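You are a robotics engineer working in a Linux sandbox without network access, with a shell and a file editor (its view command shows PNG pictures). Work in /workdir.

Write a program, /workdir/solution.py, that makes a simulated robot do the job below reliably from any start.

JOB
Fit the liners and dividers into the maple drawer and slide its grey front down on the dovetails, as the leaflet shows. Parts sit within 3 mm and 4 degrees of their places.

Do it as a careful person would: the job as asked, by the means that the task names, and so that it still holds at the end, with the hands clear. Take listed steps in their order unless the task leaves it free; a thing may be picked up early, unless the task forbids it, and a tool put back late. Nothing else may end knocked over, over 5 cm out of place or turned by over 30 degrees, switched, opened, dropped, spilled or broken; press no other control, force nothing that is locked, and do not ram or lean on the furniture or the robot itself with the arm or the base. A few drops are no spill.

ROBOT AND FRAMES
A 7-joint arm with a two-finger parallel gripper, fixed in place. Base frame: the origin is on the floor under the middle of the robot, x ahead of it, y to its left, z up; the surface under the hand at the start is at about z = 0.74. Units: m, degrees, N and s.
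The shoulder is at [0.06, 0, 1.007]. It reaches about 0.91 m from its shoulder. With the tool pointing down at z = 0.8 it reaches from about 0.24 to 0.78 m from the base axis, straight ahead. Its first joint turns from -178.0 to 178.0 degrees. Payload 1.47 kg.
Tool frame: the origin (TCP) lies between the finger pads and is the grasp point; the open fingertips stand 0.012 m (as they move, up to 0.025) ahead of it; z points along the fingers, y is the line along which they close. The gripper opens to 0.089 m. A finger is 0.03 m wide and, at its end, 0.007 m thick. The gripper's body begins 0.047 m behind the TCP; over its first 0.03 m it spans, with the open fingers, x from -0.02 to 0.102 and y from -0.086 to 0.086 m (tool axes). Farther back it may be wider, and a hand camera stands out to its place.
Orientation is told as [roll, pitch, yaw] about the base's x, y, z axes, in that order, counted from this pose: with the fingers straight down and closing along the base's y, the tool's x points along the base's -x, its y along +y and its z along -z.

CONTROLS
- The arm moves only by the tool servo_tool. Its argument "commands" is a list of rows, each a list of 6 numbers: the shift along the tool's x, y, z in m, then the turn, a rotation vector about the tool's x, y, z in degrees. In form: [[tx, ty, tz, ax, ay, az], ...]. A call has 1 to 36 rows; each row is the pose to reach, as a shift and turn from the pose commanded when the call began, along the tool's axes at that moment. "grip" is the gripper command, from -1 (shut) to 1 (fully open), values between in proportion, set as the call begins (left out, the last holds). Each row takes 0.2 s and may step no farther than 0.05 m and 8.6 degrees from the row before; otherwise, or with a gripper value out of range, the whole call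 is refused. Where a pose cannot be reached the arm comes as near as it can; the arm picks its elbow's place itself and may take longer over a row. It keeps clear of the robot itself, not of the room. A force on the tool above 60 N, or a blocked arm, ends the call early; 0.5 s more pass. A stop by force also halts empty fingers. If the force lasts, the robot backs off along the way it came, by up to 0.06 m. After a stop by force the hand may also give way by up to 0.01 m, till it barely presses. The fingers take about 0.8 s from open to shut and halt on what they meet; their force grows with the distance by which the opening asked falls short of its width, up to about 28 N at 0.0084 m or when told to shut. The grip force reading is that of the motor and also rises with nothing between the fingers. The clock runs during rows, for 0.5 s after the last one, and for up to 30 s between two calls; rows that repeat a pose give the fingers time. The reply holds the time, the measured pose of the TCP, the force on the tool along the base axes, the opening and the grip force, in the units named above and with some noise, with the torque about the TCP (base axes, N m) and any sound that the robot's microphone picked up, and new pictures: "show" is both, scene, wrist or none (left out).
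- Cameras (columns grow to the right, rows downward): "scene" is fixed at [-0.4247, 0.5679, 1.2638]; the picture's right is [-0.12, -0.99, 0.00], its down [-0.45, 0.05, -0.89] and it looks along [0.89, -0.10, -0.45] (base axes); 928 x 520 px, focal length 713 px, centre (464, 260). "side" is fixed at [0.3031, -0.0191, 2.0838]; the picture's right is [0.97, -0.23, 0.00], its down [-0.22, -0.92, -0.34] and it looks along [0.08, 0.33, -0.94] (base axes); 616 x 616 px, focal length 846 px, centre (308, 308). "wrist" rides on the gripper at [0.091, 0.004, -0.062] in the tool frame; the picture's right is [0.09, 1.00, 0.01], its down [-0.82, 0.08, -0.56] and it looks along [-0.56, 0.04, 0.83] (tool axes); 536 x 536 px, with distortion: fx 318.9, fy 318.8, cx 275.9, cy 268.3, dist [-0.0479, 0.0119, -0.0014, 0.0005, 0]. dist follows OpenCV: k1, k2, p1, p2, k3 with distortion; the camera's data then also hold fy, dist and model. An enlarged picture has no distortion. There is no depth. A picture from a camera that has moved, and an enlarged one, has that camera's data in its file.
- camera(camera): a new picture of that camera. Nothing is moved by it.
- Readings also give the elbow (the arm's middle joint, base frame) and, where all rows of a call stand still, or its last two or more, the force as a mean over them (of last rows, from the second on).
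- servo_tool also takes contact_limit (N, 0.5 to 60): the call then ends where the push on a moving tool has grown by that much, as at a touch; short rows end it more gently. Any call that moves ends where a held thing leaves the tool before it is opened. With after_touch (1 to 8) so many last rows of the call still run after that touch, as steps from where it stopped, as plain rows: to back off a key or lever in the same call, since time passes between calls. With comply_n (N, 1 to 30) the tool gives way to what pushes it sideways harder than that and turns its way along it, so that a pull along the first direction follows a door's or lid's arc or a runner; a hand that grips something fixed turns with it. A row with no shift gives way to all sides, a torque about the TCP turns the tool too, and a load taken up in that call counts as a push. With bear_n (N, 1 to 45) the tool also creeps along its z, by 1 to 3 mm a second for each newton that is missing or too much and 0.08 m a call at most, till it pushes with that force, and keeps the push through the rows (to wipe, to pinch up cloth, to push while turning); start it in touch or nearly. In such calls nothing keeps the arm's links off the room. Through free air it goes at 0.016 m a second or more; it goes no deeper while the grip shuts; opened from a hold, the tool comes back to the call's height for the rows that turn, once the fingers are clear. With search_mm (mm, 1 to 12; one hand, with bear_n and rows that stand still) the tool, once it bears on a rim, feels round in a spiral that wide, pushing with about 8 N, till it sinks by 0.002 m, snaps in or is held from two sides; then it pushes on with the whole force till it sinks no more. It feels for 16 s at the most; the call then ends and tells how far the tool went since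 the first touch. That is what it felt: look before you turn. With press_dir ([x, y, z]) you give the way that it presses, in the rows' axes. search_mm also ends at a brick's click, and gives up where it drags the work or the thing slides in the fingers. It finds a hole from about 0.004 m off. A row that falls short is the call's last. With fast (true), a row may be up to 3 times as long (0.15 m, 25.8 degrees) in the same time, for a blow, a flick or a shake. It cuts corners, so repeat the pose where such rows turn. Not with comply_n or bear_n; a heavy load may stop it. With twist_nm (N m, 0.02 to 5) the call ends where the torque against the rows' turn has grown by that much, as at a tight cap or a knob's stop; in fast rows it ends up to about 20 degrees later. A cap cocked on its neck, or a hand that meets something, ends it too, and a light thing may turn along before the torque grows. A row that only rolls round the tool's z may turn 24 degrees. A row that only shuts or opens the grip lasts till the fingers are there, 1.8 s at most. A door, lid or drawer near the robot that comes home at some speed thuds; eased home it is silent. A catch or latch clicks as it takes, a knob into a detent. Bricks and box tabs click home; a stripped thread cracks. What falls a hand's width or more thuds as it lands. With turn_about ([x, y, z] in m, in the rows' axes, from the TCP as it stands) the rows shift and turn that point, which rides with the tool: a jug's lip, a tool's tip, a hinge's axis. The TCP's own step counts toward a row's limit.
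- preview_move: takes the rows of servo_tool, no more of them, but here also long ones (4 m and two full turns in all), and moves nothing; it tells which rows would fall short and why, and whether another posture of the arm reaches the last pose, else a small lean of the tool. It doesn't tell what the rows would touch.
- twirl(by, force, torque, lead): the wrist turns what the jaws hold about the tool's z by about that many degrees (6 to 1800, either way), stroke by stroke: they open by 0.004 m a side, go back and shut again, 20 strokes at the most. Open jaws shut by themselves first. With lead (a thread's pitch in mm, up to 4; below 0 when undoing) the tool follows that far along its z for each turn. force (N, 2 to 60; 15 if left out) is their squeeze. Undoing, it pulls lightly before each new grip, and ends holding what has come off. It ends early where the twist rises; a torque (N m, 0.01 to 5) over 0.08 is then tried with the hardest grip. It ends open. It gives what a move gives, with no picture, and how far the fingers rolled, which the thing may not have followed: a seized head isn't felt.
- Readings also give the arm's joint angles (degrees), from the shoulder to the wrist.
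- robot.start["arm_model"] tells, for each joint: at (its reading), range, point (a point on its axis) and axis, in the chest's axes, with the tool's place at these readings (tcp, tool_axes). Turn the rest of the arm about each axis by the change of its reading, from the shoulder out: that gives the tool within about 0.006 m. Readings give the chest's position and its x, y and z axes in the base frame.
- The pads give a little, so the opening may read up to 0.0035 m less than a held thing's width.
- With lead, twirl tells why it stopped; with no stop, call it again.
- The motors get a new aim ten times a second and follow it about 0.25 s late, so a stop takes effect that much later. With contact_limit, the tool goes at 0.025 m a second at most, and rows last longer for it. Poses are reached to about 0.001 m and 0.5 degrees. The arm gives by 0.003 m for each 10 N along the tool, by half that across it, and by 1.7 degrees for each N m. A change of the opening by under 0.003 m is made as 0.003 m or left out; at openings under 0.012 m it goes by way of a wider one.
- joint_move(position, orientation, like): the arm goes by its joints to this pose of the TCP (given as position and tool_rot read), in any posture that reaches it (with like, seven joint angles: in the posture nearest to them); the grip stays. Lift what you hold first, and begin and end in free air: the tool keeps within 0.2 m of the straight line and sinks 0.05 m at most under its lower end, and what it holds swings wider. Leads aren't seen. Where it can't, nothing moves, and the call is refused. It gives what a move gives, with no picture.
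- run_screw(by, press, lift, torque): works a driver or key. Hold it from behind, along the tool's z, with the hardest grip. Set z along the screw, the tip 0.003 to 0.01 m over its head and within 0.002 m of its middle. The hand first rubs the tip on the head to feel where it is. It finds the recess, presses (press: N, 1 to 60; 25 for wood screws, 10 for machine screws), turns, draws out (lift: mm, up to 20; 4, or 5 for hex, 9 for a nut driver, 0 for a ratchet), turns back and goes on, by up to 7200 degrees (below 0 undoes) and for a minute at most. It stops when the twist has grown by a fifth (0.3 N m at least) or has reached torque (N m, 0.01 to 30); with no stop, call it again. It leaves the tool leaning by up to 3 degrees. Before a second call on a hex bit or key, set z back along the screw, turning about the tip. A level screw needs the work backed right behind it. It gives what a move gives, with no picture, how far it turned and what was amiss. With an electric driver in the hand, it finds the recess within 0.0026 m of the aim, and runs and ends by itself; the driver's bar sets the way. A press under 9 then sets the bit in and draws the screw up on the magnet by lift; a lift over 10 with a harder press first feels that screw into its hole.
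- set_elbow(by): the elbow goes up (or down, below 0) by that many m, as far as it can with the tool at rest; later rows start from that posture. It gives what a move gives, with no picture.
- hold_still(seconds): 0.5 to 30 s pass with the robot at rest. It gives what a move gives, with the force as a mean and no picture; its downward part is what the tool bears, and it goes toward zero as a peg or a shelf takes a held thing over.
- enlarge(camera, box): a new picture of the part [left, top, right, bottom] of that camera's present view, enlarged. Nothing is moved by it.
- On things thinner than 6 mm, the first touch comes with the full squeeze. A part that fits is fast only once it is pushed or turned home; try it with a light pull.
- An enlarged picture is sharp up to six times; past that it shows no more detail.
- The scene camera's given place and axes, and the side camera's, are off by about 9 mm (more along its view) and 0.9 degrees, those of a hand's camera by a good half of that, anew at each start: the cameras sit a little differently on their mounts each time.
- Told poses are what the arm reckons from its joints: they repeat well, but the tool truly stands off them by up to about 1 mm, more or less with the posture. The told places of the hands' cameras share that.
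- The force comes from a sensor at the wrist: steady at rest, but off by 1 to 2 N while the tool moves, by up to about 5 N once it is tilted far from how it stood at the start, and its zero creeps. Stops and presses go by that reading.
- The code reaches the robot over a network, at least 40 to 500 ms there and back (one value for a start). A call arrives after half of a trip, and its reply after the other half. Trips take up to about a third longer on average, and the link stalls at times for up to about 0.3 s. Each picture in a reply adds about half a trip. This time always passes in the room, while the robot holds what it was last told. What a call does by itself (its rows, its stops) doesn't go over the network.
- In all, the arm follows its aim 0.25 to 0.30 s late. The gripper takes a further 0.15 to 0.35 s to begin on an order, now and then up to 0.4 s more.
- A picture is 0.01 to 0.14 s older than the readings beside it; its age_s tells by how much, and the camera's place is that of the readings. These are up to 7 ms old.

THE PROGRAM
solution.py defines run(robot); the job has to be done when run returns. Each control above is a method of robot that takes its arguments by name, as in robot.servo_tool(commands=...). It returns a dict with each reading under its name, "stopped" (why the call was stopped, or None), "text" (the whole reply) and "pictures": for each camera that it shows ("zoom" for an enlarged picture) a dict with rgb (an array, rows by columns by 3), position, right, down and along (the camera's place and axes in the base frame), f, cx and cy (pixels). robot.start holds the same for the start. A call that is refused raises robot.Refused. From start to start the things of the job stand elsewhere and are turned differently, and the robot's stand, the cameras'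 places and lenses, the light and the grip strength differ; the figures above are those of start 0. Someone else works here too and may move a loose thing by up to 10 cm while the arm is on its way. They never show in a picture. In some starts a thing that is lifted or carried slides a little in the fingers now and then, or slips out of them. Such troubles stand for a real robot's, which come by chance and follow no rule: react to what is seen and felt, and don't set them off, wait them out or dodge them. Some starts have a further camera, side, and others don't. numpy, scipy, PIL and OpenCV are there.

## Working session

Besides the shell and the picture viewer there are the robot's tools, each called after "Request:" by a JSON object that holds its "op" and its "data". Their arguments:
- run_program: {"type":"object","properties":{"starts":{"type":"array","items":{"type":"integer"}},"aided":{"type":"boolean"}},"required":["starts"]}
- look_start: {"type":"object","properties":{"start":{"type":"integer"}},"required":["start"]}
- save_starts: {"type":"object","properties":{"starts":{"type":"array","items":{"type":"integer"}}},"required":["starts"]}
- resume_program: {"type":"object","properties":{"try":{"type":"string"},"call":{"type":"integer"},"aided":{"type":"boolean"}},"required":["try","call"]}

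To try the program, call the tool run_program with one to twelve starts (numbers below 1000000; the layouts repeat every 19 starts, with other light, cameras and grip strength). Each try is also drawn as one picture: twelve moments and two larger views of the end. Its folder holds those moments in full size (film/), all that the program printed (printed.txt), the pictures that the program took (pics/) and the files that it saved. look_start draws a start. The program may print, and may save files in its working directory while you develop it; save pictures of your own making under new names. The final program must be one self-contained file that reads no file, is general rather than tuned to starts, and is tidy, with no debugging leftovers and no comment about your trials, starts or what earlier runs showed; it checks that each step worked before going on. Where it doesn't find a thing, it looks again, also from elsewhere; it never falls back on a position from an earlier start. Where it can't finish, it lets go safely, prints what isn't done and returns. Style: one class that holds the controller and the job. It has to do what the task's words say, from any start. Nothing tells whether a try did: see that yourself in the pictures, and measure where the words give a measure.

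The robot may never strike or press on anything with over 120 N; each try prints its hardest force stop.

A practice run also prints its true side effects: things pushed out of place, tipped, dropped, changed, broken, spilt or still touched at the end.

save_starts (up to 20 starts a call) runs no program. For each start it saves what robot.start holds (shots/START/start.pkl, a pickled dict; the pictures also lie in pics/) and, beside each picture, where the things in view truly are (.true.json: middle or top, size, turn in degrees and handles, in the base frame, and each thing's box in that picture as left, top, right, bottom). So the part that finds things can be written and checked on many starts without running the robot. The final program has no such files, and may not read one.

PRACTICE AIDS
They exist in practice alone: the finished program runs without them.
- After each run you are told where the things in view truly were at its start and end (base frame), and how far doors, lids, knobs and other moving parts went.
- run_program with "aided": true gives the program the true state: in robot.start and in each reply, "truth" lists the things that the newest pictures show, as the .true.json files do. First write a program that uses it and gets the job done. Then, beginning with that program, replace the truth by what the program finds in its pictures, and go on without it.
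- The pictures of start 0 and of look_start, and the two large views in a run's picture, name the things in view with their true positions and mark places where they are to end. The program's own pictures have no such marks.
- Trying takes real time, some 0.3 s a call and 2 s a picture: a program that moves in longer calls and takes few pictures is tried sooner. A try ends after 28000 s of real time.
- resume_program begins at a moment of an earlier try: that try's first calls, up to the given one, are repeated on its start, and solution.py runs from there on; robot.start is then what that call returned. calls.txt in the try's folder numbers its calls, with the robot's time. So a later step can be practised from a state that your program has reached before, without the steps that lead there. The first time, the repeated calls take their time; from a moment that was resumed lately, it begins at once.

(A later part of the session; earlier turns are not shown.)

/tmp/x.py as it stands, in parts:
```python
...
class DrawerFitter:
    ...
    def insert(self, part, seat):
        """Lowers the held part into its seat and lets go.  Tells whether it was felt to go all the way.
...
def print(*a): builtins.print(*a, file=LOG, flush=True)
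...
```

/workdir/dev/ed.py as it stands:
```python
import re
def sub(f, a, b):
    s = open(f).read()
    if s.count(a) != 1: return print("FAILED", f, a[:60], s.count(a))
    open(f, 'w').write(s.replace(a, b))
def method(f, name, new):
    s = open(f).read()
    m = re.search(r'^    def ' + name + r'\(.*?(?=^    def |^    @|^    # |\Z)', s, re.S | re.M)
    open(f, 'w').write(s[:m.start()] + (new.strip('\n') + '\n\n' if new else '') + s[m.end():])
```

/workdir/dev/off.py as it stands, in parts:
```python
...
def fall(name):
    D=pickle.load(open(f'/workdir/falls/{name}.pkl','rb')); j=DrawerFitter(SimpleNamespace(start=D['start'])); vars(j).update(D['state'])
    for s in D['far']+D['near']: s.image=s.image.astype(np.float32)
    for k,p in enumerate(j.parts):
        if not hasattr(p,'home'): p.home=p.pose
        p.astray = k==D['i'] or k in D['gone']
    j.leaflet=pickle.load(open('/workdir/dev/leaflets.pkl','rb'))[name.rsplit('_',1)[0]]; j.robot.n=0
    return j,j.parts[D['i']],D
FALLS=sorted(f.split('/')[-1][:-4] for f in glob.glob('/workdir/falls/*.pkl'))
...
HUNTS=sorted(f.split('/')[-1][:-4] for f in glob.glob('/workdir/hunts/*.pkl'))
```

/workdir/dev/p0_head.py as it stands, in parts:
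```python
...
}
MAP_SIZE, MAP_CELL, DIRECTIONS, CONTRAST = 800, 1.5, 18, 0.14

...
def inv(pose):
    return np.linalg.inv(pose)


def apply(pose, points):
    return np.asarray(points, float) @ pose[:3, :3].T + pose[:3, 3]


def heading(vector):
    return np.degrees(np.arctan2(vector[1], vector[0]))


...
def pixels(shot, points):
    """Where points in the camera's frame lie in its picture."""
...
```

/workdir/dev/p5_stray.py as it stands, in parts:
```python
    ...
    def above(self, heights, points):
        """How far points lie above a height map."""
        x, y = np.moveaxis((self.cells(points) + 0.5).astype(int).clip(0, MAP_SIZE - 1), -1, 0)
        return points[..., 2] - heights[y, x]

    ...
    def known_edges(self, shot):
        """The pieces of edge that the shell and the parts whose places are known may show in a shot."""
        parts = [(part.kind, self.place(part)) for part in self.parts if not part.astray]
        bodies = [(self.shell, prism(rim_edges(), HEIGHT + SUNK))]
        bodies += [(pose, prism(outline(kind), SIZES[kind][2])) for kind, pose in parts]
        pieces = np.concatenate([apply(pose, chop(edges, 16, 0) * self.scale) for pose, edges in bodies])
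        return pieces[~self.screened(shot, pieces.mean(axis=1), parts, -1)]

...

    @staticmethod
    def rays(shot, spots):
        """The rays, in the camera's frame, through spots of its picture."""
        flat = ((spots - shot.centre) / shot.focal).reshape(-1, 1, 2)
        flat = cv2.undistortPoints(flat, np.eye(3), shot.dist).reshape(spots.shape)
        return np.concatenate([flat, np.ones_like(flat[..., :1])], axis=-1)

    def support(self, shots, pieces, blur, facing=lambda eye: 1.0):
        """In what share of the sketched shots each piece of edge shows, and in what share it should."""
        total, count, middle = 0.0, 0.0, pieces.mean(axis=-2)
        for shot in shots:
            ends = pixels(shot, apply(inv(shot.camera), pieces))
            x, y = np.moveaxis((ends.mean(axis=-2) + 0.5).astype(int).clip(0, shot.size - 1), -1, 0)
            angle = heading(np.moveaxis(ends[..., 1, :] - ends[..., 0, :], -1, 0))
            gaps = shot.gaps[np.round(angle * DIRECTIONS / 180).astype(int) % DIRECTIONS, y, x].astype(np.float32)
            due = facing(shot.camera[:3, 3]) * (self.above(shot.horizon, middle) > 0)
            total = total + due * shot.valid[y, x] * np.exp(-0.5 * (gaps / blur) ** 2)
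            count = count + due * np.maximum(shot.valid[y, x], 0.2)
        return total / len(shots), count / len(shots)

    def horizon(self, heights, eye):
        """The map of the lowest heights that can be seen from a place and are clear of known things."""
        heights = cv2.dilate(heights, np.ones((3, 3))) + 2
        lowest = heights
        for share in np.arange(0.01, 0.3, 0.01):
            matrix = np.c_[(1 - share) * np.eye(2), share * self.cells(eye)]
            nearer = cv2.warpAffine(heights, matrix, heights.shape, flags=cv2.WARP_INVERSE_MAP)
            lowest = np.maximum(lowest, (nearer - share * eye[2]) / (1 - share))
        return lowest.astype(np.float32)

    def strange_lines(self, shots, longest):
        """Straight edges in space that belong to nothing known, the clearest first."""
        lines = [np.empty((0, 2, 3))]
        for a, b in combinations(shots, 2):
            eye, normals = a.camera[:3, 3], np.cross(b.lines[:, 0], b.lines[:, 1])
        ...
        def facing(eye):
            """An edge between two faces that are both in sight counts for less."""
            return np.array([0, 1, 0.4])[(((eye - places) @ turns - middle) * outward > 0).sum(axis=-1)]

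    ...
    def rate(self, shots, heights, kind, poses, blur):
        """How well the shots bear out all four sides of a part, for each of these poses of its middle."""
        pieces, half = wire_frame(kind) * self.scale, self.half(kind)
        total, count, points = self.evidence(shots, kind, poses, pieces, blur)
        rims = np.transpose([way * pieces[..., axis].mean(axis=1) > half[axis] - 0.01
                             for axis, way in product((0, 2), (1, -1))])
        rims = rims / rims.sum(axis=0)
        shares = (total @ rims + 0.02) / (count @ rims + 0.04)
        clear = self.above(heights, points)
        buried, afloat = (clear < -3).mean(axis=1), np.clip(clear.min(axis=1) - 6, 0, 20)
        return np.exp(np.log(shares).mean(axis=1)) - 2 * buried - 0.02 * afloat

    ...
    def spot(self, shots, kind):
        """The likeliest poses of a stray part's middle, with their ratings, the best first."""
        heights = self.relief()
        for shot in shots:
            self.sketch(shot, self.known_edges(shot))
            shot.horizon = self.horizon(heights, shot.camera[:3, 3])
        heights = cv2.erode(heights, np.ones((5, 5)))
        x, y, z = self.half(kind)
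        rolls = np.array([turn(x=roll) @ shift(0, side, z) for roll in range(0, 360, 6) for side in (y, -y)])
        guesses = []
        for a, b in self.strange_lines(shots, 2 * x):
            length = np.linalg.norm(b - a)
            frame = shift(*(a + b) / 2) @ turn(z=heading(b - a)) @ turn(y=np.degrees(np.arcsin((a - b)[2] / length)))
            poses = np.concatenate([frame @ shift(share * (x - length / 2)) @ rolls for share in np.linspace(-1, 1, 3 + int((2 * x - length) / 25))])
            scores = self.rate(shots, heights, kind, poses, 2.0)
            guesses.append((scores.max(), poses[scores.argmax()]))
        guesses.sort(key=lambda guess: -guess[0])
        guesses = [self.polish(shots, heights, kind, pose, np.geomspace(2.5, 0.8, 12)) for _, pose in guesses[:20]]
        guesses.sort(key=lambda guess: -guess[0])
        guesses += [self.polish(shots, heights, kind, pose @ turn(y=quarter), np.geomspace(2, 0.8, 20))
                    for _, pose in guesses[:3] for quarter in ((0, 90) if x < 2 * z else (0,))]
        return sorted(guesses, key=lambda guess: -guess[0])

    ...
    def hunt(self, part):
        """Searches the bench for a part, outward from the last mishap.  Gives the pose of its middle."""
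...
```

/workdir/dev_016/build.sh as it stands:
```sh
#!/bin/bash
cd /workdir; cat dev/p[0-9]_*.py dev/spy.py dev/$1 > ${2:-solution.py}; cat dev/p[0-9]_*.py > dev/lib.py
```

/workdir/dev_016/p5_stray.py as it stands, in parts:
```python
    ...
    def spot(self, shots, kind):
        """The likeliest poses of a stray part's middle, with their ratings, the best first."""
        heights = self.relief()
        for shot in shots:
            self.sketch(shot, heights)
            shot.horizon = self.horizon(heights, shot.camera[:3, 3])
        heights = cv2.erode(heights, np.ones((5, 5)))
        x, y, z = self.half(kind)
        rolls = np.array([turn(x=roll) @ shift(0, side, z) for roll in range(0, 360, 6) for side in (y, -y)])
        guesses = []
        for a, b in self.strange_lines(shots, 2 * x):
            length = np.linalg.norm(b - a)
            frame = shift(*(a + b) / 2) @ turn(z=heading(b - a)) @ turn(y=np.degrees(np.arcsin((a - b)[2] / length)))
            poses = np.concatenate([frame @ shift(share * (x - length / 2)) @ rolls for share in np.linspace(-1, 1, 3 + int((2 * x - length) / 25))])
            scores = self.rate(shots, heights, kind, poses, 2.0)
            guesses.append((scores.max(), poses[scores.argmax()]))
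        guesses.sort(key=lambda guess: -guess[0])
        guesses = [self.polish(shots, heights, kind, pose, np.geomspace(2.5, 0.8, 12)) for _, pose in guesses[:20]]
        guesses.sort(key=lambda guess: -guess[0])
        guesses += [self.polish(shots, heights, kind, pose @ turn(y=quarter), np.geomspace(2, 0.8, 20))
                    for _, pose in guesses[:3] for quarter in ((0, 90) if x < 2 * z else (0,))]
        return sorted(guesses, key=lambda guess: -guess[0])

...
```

```bash
cd /workdir/dev && cat > /tmp/e1.py <<'EOF'
import sys; sys.path.insert(0, '.')
from ed import *
method('p5_stray.py', 'sketch', '''
    @staticmethod
    def straight_edges(shot):
        """The ends of the clear straight edges in a picture, the longest first."""
        layers = (255 * (np.nan_to_num(shot.image) / 255) ** 0.6).astype(np.uint8)
        detector = cv2.createLineSegmentDetector(cv2.LSD_REFINE_STD, 0.8, 0.8, 0.8)
        found = [detector.detect(np.ascontiguousarray(layers[..., k]))[0] for k in (0, 2)]
        ends = np.concatenate([[np.eye(2)]] + [lines.reshape(-1, 2, 2) for lines in found if lines is not None])
        along = ends[:, 1:] - ends[:, :1]
        length = np.linalg.norm(along[:, 0], axis=1)
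        spots = ends[:, :1] + np.linspace(0, 1, 9)[:, None] * along
        across = 2 * along[..., ::-1] * (1, -1) / length[:, None, None]
        left, right = (cv2.remap(shot.image, np.float32(spots + side), None, cv2.INTER_LINEAR).mean(axis=1) + 20
                       for side in (across, -across))
        x, y = ends.mean(axis=1).astype(int).clip(0, shot.size - 1).T
        clear = shot.valid[y, x] & (np.abs(np.log(left / right)).max(axis=1) > CONTRAST) & (length > 7)
        return ends[clear][np.argsort(-length[clear])]

    def sketch(self, shot, heights):
        """Adds to a shot what it can see, its straight edges, and maps of the distance to unknown ones."""
        shot.camera = shot.told @ self.correction
        shot.horizon = self.horizon(heights, shot.camera[:3, 3])
        shot.valid = cv2.erode(np.uint8(np.isfinite(shot.image[..., 0])), np.ones((7, 7)), borderValue=0) > 0
        ends, known = self.straight_edges(shot), pixels(shot, apply(inv(shot.camera), self.known_edges(shot)))
        pixel = (shot.camera[2, 3] - self.shell[2, 3]) / shot.focal[0]
        found, shot.known = np.zeros((2, DIRECTIONS, *shot.valid.shape), np.uint8)
        for layers, lines, width in ((found, ends, 1), (shot.known, known, int(PW / pixel) + 1)):
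            for (a, b), k in product(lines, (0, 1)):
                layer = layers[int(heading(b - a) % 180 * DIRECTIONS / 180 + k) % DIRECTIONS]
                cv2.line(layer, *np.round([a, b]).astype(int).tolist(), 1, width)
        shot.gaps = np.float16([pixel * cv2.distanceTransform(layer, cv2.DIST_L2, 3).clip(0, 99)
                                for layer in np.uint8(found <= shot.known)])
        shot.lines = self.rays(shot, ends[:400]) @ shot.camera[:3, :3].T
''')
sub('p5_stray.py', '''            self.sketch(shot, self.known_edges(shot))
            shot.horizon = self.horizon(heights, shot.camera[:3, 3])
''', '''            self.sketch(shot, heights)
''')
method('p5_stray.py', 'support', '''
    def support(self, shots, pieces, blur, facing=lambda eye: 1.0):
        """In what share of the sketched shots each piece of edge shows, and in what share it should."""
        total, count, middle, along = 0.0, 0.0, pieces.mean(axis=-2), unit(pieces[..., 1, :] - pieces[..., 0, :])
        for shot in shots:
            eye, ends = shot.camera[:3, 3], pixels(shot, apply(inv(shot.camera), pieces))
            x, y = np.moveaxis((ends.mean(axis=-2) + 0.5).astype(int).clip(0, shot.size - 1), -1, 0)
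            angle = heading(np.moveaxis(ends[..., 1, :] - ends[..., 0, :], -1, 0))
            spot = np.round(angle * DIRECTIONS / 180).astype(int) % DIRECTIONS, y, x
            broadside = np.minimum(PF * (1 - (along * unit(middle - eye)).sum(axis=-1) ** 2), 1)
            due = facing(eye) * broadside * (self.above(shot.horizon, middle) > 0) * (1 - PK * shot.known[spot])
            total = total + due * shot.valid[y, x] * np.exp(-0.5 * (np.float32(shot.gaps[spot]) / blur) ** 2)
            count = count + due * np.maximum(shot.valid[y, x], 0.2)
        return total / len(shots), count / len(shots)
''')
sub('p5_stray.py', '(total @ rims + 0.02) / (count @ rims + 0.04)', '(total @ rims + PP * PN) / (count @ rims + PN)')
sub('p0_head.py', '''def heading(''', '''def unit(vectors):
    return vectors / np.linalg.norm(vectors, axis=-1, keepdims=True)


def heading(''')
sub('p0_head.py', '''MAP_SIZE, MAP''', '''import os; PW, PF, PK, PP, PN = eval(os.environ.get('PAR', '2.0, 3, 0.7, 0.5, 0.04'))  # DBG
MAP_SIZE, MAP''')
EOF
python3 /tmp/e1.py; cat > t_all.py <<'EOF'
import sys,re; sys.path.insert(0,'/workdir/dev')
from off import *
from multiprocessing import Pool
def one(f):
    if f in FALLS: j,p,D=fall(f); S=D['near'][1::2]
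    else: j,p,D,S=hunt(f)
    t=D['truth'] or dict(centre=[0,0,0],tilt=-1); c=np.array(t['centre'])*1000
    G=j.spot(S,p.kind); err=[np.linalg.norm(g[1][:3,3]-c) for g in G]
    return f,max([g[0] for g,e in zip(G,err) if e<5]+[0]),max([g[0] for g,e in zip(G,err) if 5<=e<15]+[0]),max([g[0] for g,e in zip(G,err) if e>=15]+[0])
if __name__=='__main__':
    R=Pool(2).map(one,FALLS+[h for h in HUNTS if 'near' in h],1)
    print('true',np.sort([r[1] for r in R if r[1]>0])[:16]); print('phantom',np.sort([r[3] for r in R])[::-1][:12]); print('wrong',[(r[0],*np.round(r[1:],2).tolist()) for r in R if max(r[1:3])>0 and r[1]<max(r[2:])])
EOF
./build.sh tail_run.py /tmp/x.py; export OMP_NUM_THREADS=1; for P in "2,3,0.7,0.5,0.04" "2,3,0.7,0.5,0.1" "2,99,0.7,0.5,0.1"; do echo $P; PAR=$P python3 t_all.py; done
```

```text
2,3,0.7,0.5,0.04
true [0.61 0.66 0.67 0.68 0.71 0.73 0.73 0.74 0.76 0.76 0.77 0.77 0.79 0.8  0.81 0.83]
phantom [0.66 0.66 0.63 0.61 0.61 0.61 0.61 0.59 0.58 0.57 0.56 0.54]
wrong [('016_3_0149_near', 0.61, 0.66, 0.59)]
2,3,0.7,0.5,0.1
true [0.63 0.64 0.65 0.65 0.66 0.69 0.7  0.7  0.72 0.72 0.73 0.73 0.75 0.76 0.77 0.78]
phantom [0.64 0.62 0.61 0.59 0.58 0.57 0.56 0.56 0.56 0.56 0.55 0.55]
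wrong []
2,99,0.7,0.5,0.1
true [0.58 0.64 0.65 0.65 0.67 0.69 0.69 0.69 0.71 0.71 0.72 0.73 0.75 0.76 0.76 0.77]
phantom [0.62 0.59 0.57 0.57 0.56 0.56 0.56 0.56 0.56 0.56 0.56 0.54]
wrong [('016_3_0149_near', 0.58, 0.63, 0.57)]
```

```bash
cd /workdir/dev && ls && wc -l p*.py && cat p0_head.py p1_motion.py
```

```text
base.py
build.sh
cal0.py
ed.py
falls.py
hunts.py
inhand.py
leaflets.pkl
lib.py
meas.py
mont.py
moved.py
off.py
p0_head.py
p1_motion.py
p2_vision.py
p3_survey.py
p4_job.py
p5_stray.py
p6_run.py
pecks.py
slips.py
spy.py
states.py
t2.py
t3.py
t_all.py
t_hunt.py
t_plan.py
t_spot.py
t_survey.py
t_why.py
tail_a.py
tail_b.py
tail_collect.py
tail_drop.py
tail_run.py
util.py
v_all.py
v_hunt.py
v_spot.py
x5.npy
  249 p0_head.py
  134 p1_motion.py
  214 p2_vision.py
  193 p3_survey.py
  358 p4_job.py
  368 p5_stray.py
   90 p6_run.py
   22 pecks.py
 1628 total
"""Fits the liners and dividers into the drawer shell and slides its front on.

Lengths are in mm and angles in degrees.  A pose is a 4 x 4 matrix.  A part's frame lies in the
middle of its top edge, x along it and z up.  The shell's frame lies in the middle of its rim,
with y toward its back.  All of the kit shares one scale, which is measured.
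"""
from contextlib import suppress
from functools import cache
from itertools import combinations, islice, product
from types import SimpleNamespace

import cv2
import numpy as np
from scipy.ndimage import gaussian_filter1d
from scipy.optimize import least_squares, linear_sum_assignment
from scipy.spatial.transform import Rotation
from scipy.special import expit

# The kit at scale 1.
SHELL_X, SHELL_Y, SHELL_HEIGHT, WALL = 129.85, 119.25, 61.5, 11.2
RACK, POST = 6.0, 17.0
INNER_X, INNER_Y = SHELL_X - WALL, SHELL_Y - WALL
THICK, HEIGHT, SUNK = 9.5, 48.0, 3.5
GROOVE, GROOVE_DEPTH, ROW, LANE = 10.5, 3.0, 50.1, 56.85
SIZES = {
    "side liner": (214.6, THICK, HEIGHT),
    "end liner": (216.2, THICK, HEIGHT),
    "long divider": (200.6, THICK, HEIGHT),
    "cross divider": (221.6, THICK, HEIGHT),
    "short divider": (52.0, THICK, HEIGHT),
    "front": (293.0, 18.0, 101.3),
}
HANDLE = (25.0, -30.5, -50.6)
LEAFLET = (134.0, 420.0, 265.0)
BOARDS = 2 * ["side liner"] + 2 * ["end liner"] + 3 * ["long divider"] + ["cross divider"]
# Where a divider's notches may be, either way round, and whether in its top (1) or bottom (-1).
NOTCHES = {"long divider": ((-ROW, ROW), 1), "cross divider": ((-LANE, 0, LANE), -1)}

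# The shell and the racks as blocks that are mirrored in x and y: from and to x, from and to y, top.
SHELL_BLOCKS = ((0, SHELL_X, 0, SHELL_Y, -HEIGHT - SUNK), (INNER_X, SHELL_X, 0, SHELL_Y, 0),
                (0, SHELL_X, INNER_Y, SHELL_Y, 0), (SHELL_X, SHELL_X + 4, 0, 100, -22))
RACK_BLOCKS = {
    "board": ((0, 96, 0, 19.5, 0), (69.5, 84.5, 6, 19.5, POST)),
    "short divider": ((0, 160, 0, 30, 0), (0, 160, 6, 16, 16)),
    "front": ((0, 96, 0, 30, 0), (69.5, 84.5, 10, 23, POST)),
}
import os; PW, PF, PK, PP, PN = eval(os.environ.get('PAR', '2.0, 3, 0.7, 0.5, 0.04'))  # DBG
MAP_SIZE, MAP_CELL, DIRECTIONS, CONTRAST = 800, 1.5, 18, 0.14

# The leaflet's steps: the kind of part, and its x, y and heading in the shell.
STEPS = (
    ("side liner", THICK / 2 - INNER_X, 0, -90), ("side liner", INNER_X - THICK / 2, 0, 90),
    ("end liner", 0, THICK / 2 - INNER_Y, 0), ("end liner", 0, INNER_Y - THICK / 2, 180),
    ("long divider", -LANE, 0, 90), ("long divider", 0, 0, 90), ("long divider", LANE, 0, 90),
    ("cross divider", 0, ROW, 0),
    ("short divider", -1.5 * LANE, 0, 0), ("short divider", -0.5 * LANE, -ROW, 0),
    ("short divider", 0.5 * LANE, 0, 0), ("short divider", 1.5 * LANE, -ROW, 0),
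    ("front", 0, -SHELL_Y - 9.6, 0),
)

# The hand.
TOOL_DOWN = np.diag([-1.0, 1.0, -1.0, 1.0])
FINGERTIP, FULL_OPENING = 25.0, 88.7
# Half width, thickness, top and bottom of the boxes that enclose a finger.
FINGER_BOXES = ((16, 7, -17, 25), (9, 14, -17, 17), (15, 19, -50, -15), (9, 55, -50, -28))
# Low and high corners of the boxes that enclose the body with the camera, and the wrist.
BODY_BOXES = (((-22, -64, -95), (115, 64, -47)), ((-58, -50, -290), (58, 50, -77)))
# Carrying heights above the rim, the way back from a hold, and the camera's places round a stray part.
LOW, HIGH, BACK, NUDGE = 140.0, 290.0, 38.0, 25.0
CIRCLE = ((0, 90, 0, 440, 5), (125, 90, 0, 290, 0), (85, 10, 0, 290, 30), (45, 95, 20, 270, 0),
          (0, 60, 0, 210, 12), (-45, 95, -20, 270, 0), (-85, 10, 0, 290, 30), (-125, 90, 0, 290, 0))
AROUND = ((60, 70, 240), (-60, 70, 240), (-60, -70, 240), (60, -70, 240))


def shift(x=0.0, y=0.0, z=0.0):
    pose = np.eye(4)
    pose[:3, 3] = x, y, z
    return pose


def turn(x=0.0, y=0.0, z=0.0):
    pose = np.eye(4)
    pose[:3, :3] = cv2.Rodrigues(np.radians([x, y, z], dtype=float))[0]
    return pose


def twist(six):
    """The pose of a shift and a rotation vector."""
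    return shift(*six[:3]) @ turn(*six[3:6])


def untwist(pose):
    return np.r_[pose[:3, 3], Rotation.from_matrix(pose[:3, :3]).as_rotvec(degrees=True)]


def inv(pose):
    return np.linalg.inv(pose)


def apply(pose, points):
    return np.asarray(points, float) @ pose[:3, :3].T + pose[:3, 3]


def unit(vectors):
    return vectors / np.linalg.norm(vectors, axis=-1, keepdims=True)


def heading(vector):
    return np.degrees(np.arctan2(vector[1], vector[0]))


def wrap(angle):
    return (angle + 180.0) % 360.0 - 180.0


def level(pose):
    """The same place and heading, without any lean."""
    return shift(*pose[:3, 3]) @ turn(z=heading(pose[:3, 0]))


def tilt(tool):
    """How far a tool pose leans from pointing straight down."""
    return np.degrees(np.arccos(np.clip(-tool[2, 2], -1, 1)))


def plumb(tool):
    """A tool pose turned the shortest way to point straight down."""
    axis = np.cross(tool[2, :3], [0, 0, 1])
    return tool @ turn(*(axis * tilt(tool) / max(np.linalg.norm(axis), 1e-9)))


def grip(opening):
    """The gripper command for an opening."""
    return float(2 * opening / FULL_OPENING - 1)


def sides(corners, z=0.0):
    """The edges of a polygon, as pairs of points.  Wood lies to the left of an edge."""
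    points = np.c_[np.array(corners, float), np.full(len(corners), z)]
    return np.stack([points, np.roll(points, -1, axis=0)], axis=1)


def rectangle(x, y):
    return [(-x, -y), (x, -y), (x, y), (-x, y)]


def lattice(x, y):
    """Points spread over a rectangle."""
    return np.array([(u * x, v * y, 0.0) for u in np.linspace(-1, 1, 7) for v in np.linspace(-1, 1, 7)])


def rim_edges():
    return np.concatenate([sides(rectangle(SHELL_X, SHELL_Y)),
                           sides(rectangle(INNER_X, INNER_Y)[::-1])])


def outline(kind):
    """The edges of a part's top.  A liner's grooves face +y; a long divider's notch is at +x."""
    x, y = SIZES[kind][0] / 2, SIZES[kind][1] / 2

    def grooves(places, face):
        floor = face - np.sign(face) * GROOVE_DEPTH
        return [(at + side * GROOVE / 2, depth) for at in places
                for side, depth in ((-1, face), (-1, floor), (1, floor), (1, face))]

    if kind == "long divider":
        near, far = ROW - GROOVE / 2, ROW + GROOVE / 2
        body = ([(-x, -y)] + grooves((-ROW, 0), -y) + [(near, -y), (near, y)]
                + grooves((-ROW, 0), y)[::-1] + [(-x, y)])
        return np.concatenate([sides(body), sides([(far, -y), (x, -y), (x, y), (far, y)])])
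    places = {"side liner": (-ROW, 0, ROW), "end liner": (-LANE, 0, LANE)}.get(kind, ())
    return sides([(-x, -y), (x, -y), (x, y)] + grooves(places, y)[::-1] + [(-x, y)])


def prism(edges, height):
    """All edges of a body that has this outline on top."""
    foot = edges - (0, 0, height)
    return np.concatenate([edges, foot, np.stack([edges[:, 0], foot[:, 0]], axis=1)])


def inner_lines(edges):
    """Lines on the plain wood beside the long edges."""
    along = edges[:, 1] - edges[:, 0]
    length = np.linalg.norm(along, axis=1, keepdims=True)
    inward, trim = np.cross([0, 0, THICK / 2], along / length), 3 * along / length
    return np.stack([edges[:, 0] + inward + trim, edges[:, 1] + inward - trim], axis=1)[length[:, 0] > 20]


def chop(edges, longest, margin):
    """Edges cut into short pieces that stay clear of the corners."""
    pieces = []
    for a, b in edges:
        length = np.linalg.norm(b - a)
        trim = min(margin / length, 0.25)
        stops = np.linspace(trim, 1 - trim, int(np.ceil(length / longest)) + 1)
        points = a + stops[:, None] * (b - a)
        pieces.append(np.stack([points[:-1], points[1:]], axis=1))
    return np.concatenate(pieces)


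@cache
def wire_frame(kind):
    """Pieces of a part's edges, about its middle."""
    x, y, z = np.array(SIZES[kind]) / 2
    edges = [((-x, v * y, w * z), (x, v * y, w * z)) for v, w in product((1, -1), repeat=2)]
    ends = np.concatenate([sides(rectangle(y, z), end)[..., [2, 0, 1]] for end in (x, -x)])
    return np.concatenate([chop(np.array(edges), x / 5 + 8, 0), chop(ends, 16, 0)])


@cache
def hand(opening):
    """Points that fill the hand, in the tool's frame.  The fingers draw back as they open."""
    back = 55 - np.sqrt(55 ** 2 - (opening / 2 - 8.5) ** 2)
    boxes = [(low, high, 8 + (high[2] - low[2]) / 10) for low, high in BODY_BOXES]
    boxes += [((-x, side * opening / 2, top - back), (x, side * (opening / 2 + y), tip - back), 8)
              for x, y, top, tip in FINGER_BOXES for side in (1, -1)]
    return np.array([point for low, high, gap in boxes for point in
                     product(*(np.linspace(a, b, int(abs(b - a) / gap + 1.99)) for a, b in zip(low, high)))])


def best_apart(scores, places, gap, count):
    """The indices of the best scores whose places lie a gap apart."""
    order, chosen = np.argsort(-scores), []
    while len(order) and len(chosen) < count:
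        chosen.append(order[0])
        order = order[np.linalg.norm(places[order] - places[order[0]], axis=1) > gap]
    return chosen


def pixels(shot, points):
    """Where points in the camera's frame lie in its picture."""
    depth = np.maximum(points[..., 2], 1e-3)
    x, y = np.clip(points[..., 0] / depth, -2, 2), np.clip(points[..., 1] / depth, -2, 2)
    k1, k2, p1, p2, k3 = shot.dist
    r2 = np.minimum(x * x + y * y, 3.0)
    gain = 1 + r2 * (k1 + r2 * (k2 + r2 * k3))
    u = x * gain + 2 * p1 * x * y + p2 * (r2 + 2 * x * x)
    v = y * gain + p1 * (r2 + 2 * y * y) + 2 * p2 * x * y
    return np.stack([u, v], axis=-1) * shot.focal + shot.centre


def ray_hits(origin, rays, low, high, longest=np.inf):
    """Which rays pass through a box that lies along the axes."""
    rays = np.where(np.abs(rays) < 1e-9, 1e-9, rays)
    a, b = (np.asarray(low) - origin) / rays, (np.asarray(high) - origin) / rays
    enter, leave = np.minimum(a, b).max(axis=-1), np.maximum(a, b).min(axis=-1)
    return (enter < leave) & (leave > 0) & (enter < longest)


class DrawerFitter:
    """The controller and the job."""

    def __init__(self, robot):
        self.robot = robot
        self.arm = {key: np.array(value) for key, value in robot.start["arm_model"].items()}
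        self.chest = np.eye(4)
        self.chest[:3, :3] = np.transpose(robot.start["chest axes"])
        self.chest[:3, 3] = 1000 * np.array(robot.start["chest position"])
        self.read(robot.start)
        self.aim = self.tool
        self.lens = self.describe(robot.start["pictures"]["wrist"])
        self.mounts = [inv(self.tool) @ self.lens.told]
        self.mount = self.mounts[0]
        self.correction = np.eye(4)
        self.calibrated = False
        self.scale = 1.0
        self.shell = self.bench = self.leaflet = None
        self.held = self.width = self.last_seen = None
        self.parts = []

    # Moving

    def read(self, reply):
        self.reply = reply
        self.tool = shift(*(1000 * np.array(reply["position"])))
        self.tool[:3, :3] = Rotation.from_euler("xyz", reply["tool_rot"], degrees=True).as_matrix()
        self.tool = self.tool @ TOOL_DOWN
        self.joints = np.array(reply["joint angles"])
        self.opening = 1000 * reply["opening"]
        self.wrench = np.r_[reply.get("mean force", reply["contact_force"]), reply["ft_torque"]]

    def forward(self, joints):
        """The tool's pose at these joint angles, and how it changes with each of them."""
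        pose, points, axes = self.chest, [], []
        for point, axis, angle in zip(1000 * self.arm["point"], self.arm["axis"],
                                      joints - self.arm["at"]):
            points.append(apply(pose, point))
            axes.append(pose[:3, :3] @ axis)
            pose = pose @ shift(*point) @ turn(*(axis * angle)) @ shift(*-point)
        tool = shift(*(1000 * self.arm["tcp"]))
        tool[:3, :3] = self.arm["tool_axes"].T
        pose = pose @ tool
        return pose, np.c_[np.radians(np.cross(axes, pose[:3, 3] - points)), axes].T

    def posture(self, pose):
        """Elbow-up joint angles for a pose, and how awkward they are (over 100: unusable)."""
        bearing = heading(apply(pose, [0, 0, -250]) - apply(self.chest, 1000 * self.arm["point"][0]))
        roll = wrap(bearing - heading(pose[:3, 1]) - 90)
        low, high = self.arm["range"][:, 0] + 3, self.arm["range"][:, 1] - 3
        joints, free = np.array([bearing, 10, 0, 100, 0, 70, roll]), [0, 1, 3, 4, 5, 6]
        for _ in range(25):
            reached, jacobian = self.forward(joints)
            miss = np.r_[pose[:3, 3] - reached[:3, 3], untwist(pose @ inv(reached))[3:]]
            if np.abs(miss).max() < 0.05:
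                break
            step = np.linalg.lstsq(jacobian[:, free], miss, rcond=1e-3)[0]
            joints[free] += step * min(1.0, 25 / np.abs(step).max())
        joints[6] = wrap(joints[6])
        beyond = np.abs(joints - np.clip(joints, low, high)).max()
        folded, stretched = max(0, joints[3] - 140), max(0, 45 - joints[3])
        awkward = (folded / 2.5) ** 2 + (stretched / 3) ** 2 + (abs(joints[6]) / 90) ** 4
        awkward += (max(0, 15 - joints[5]) / 2) ** 2 + (abs(joints[4]) / 80) ** 4
        return joints, awkward + 200 * (beyond > 0) + 200 * (np.abs(miss).max() > 0.5)

    def rows(self, poses, rest=1, **options):
        """Servos through poses, and notes the commanded pose."""
        commands = [untwist(inv(self.aim) @ pose) * [0.001, 0.001, 0.001, 1, 1, 1] for pose in poses]
        commands = [row.tolist() for row in commands + commands[-1:] * rest]
        self.read(self.robot.servo_tool(commands=commands, **options))
        arrived = not self.reply["stopped"] and "out of reach" not in self.reply["text"]
        if arrived:
            self.aim = poses[-1]
        elif "row's line" in (self.reply["stopped"] or ""):
            line = [a @ twist(untwist(inv(a) @ b) * k / 20)
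                    for a, b in zip([self.aim] + poses, poses) for k in range(21)]
            self.aim = min(line, key=lambda pose: np.linalg.norm((pose - self.tool)[:3, 3]))
        else:
            self.aim = self.tool
        self.check_hold()
        return arrived

    def check_hold(self):
        if self.held is not None and self.opening < self.width / 2:
            self.held, self.last_seen = None, self.tool
            raise RuntimeError("it slipped out of the fingers")

    def move(self, *poses, step=30.0, **options):
        """Goes in straight lines through poses, by at most step in a row."""
        path = [self.aim]
        for pose in poses:
            begin = path[-1]
            six = untwist(inv(begin) @ pose)
            count = int(max(np.linalg.norm(six[:3]) / step, np.linalg.norm(six[3:]) / 7) + 0.999)
            path += [begin @ twist(six * k / count) for k in range(1, count + 1)]
        return all(self.rows(path[k:k + 30], **options) for k in range(1, len(path), 30))

    def swing(self, pose):
        """Goes through free air by the joints, into the elbow-up posture."""
        angles = Rotation.from_matrix((pose @ TOOL_DOWN)[:3, :3]).as_euler("xyz", degrees=True)
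        try:
            self.read(self.robot.joint_move(position=(pose[:3, 3] / 1000).tolist(),
                                            orientation=angles.tolist(),
                                            like=self.posture(pose)[0].tolist()))
        except self.robot.Refused:
            return False
        self.aim = self.tool if self.reply["stopped"] else pose
        self.check_hold()
        return not self.reply["stopped"]

        self.rows([self.aim], grip=grip(opening))

    def easiest(self, poses):
        """Of several tool poses, the one that the arm takes most easily from where it is."""
        def effort(pose):
            joints, awkward = self.posture(pose)
            return awkward + np.abs(joints - self.joints).max() / 60
        return min(poses, key=effort)

    def viewpoint(self, place, bearing, lean=0.0):
        """The tool pose with the camera at a place, standing out toward a bearing."""
        pose = turn(z=bearing + 180) @ TOOL_DOWN @ turn(y=lean)
        return shift(*(place - apply(pose, self.mount[:3, 3]))) @ pose


    def near_leaflet(self, pose):
        """Whether the hand would come close to the leaflet."""
        if self.leaflet is None:
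            return False
        x, y, z = apply(inv(self.leaflet) @ pose, hand(20)).T
        depth, width, height = LEAFLET
        return ((x > z * depth / height - 15) & (np.abs(y) < width / 2 + 45) & (z < height + 15)).any()
```

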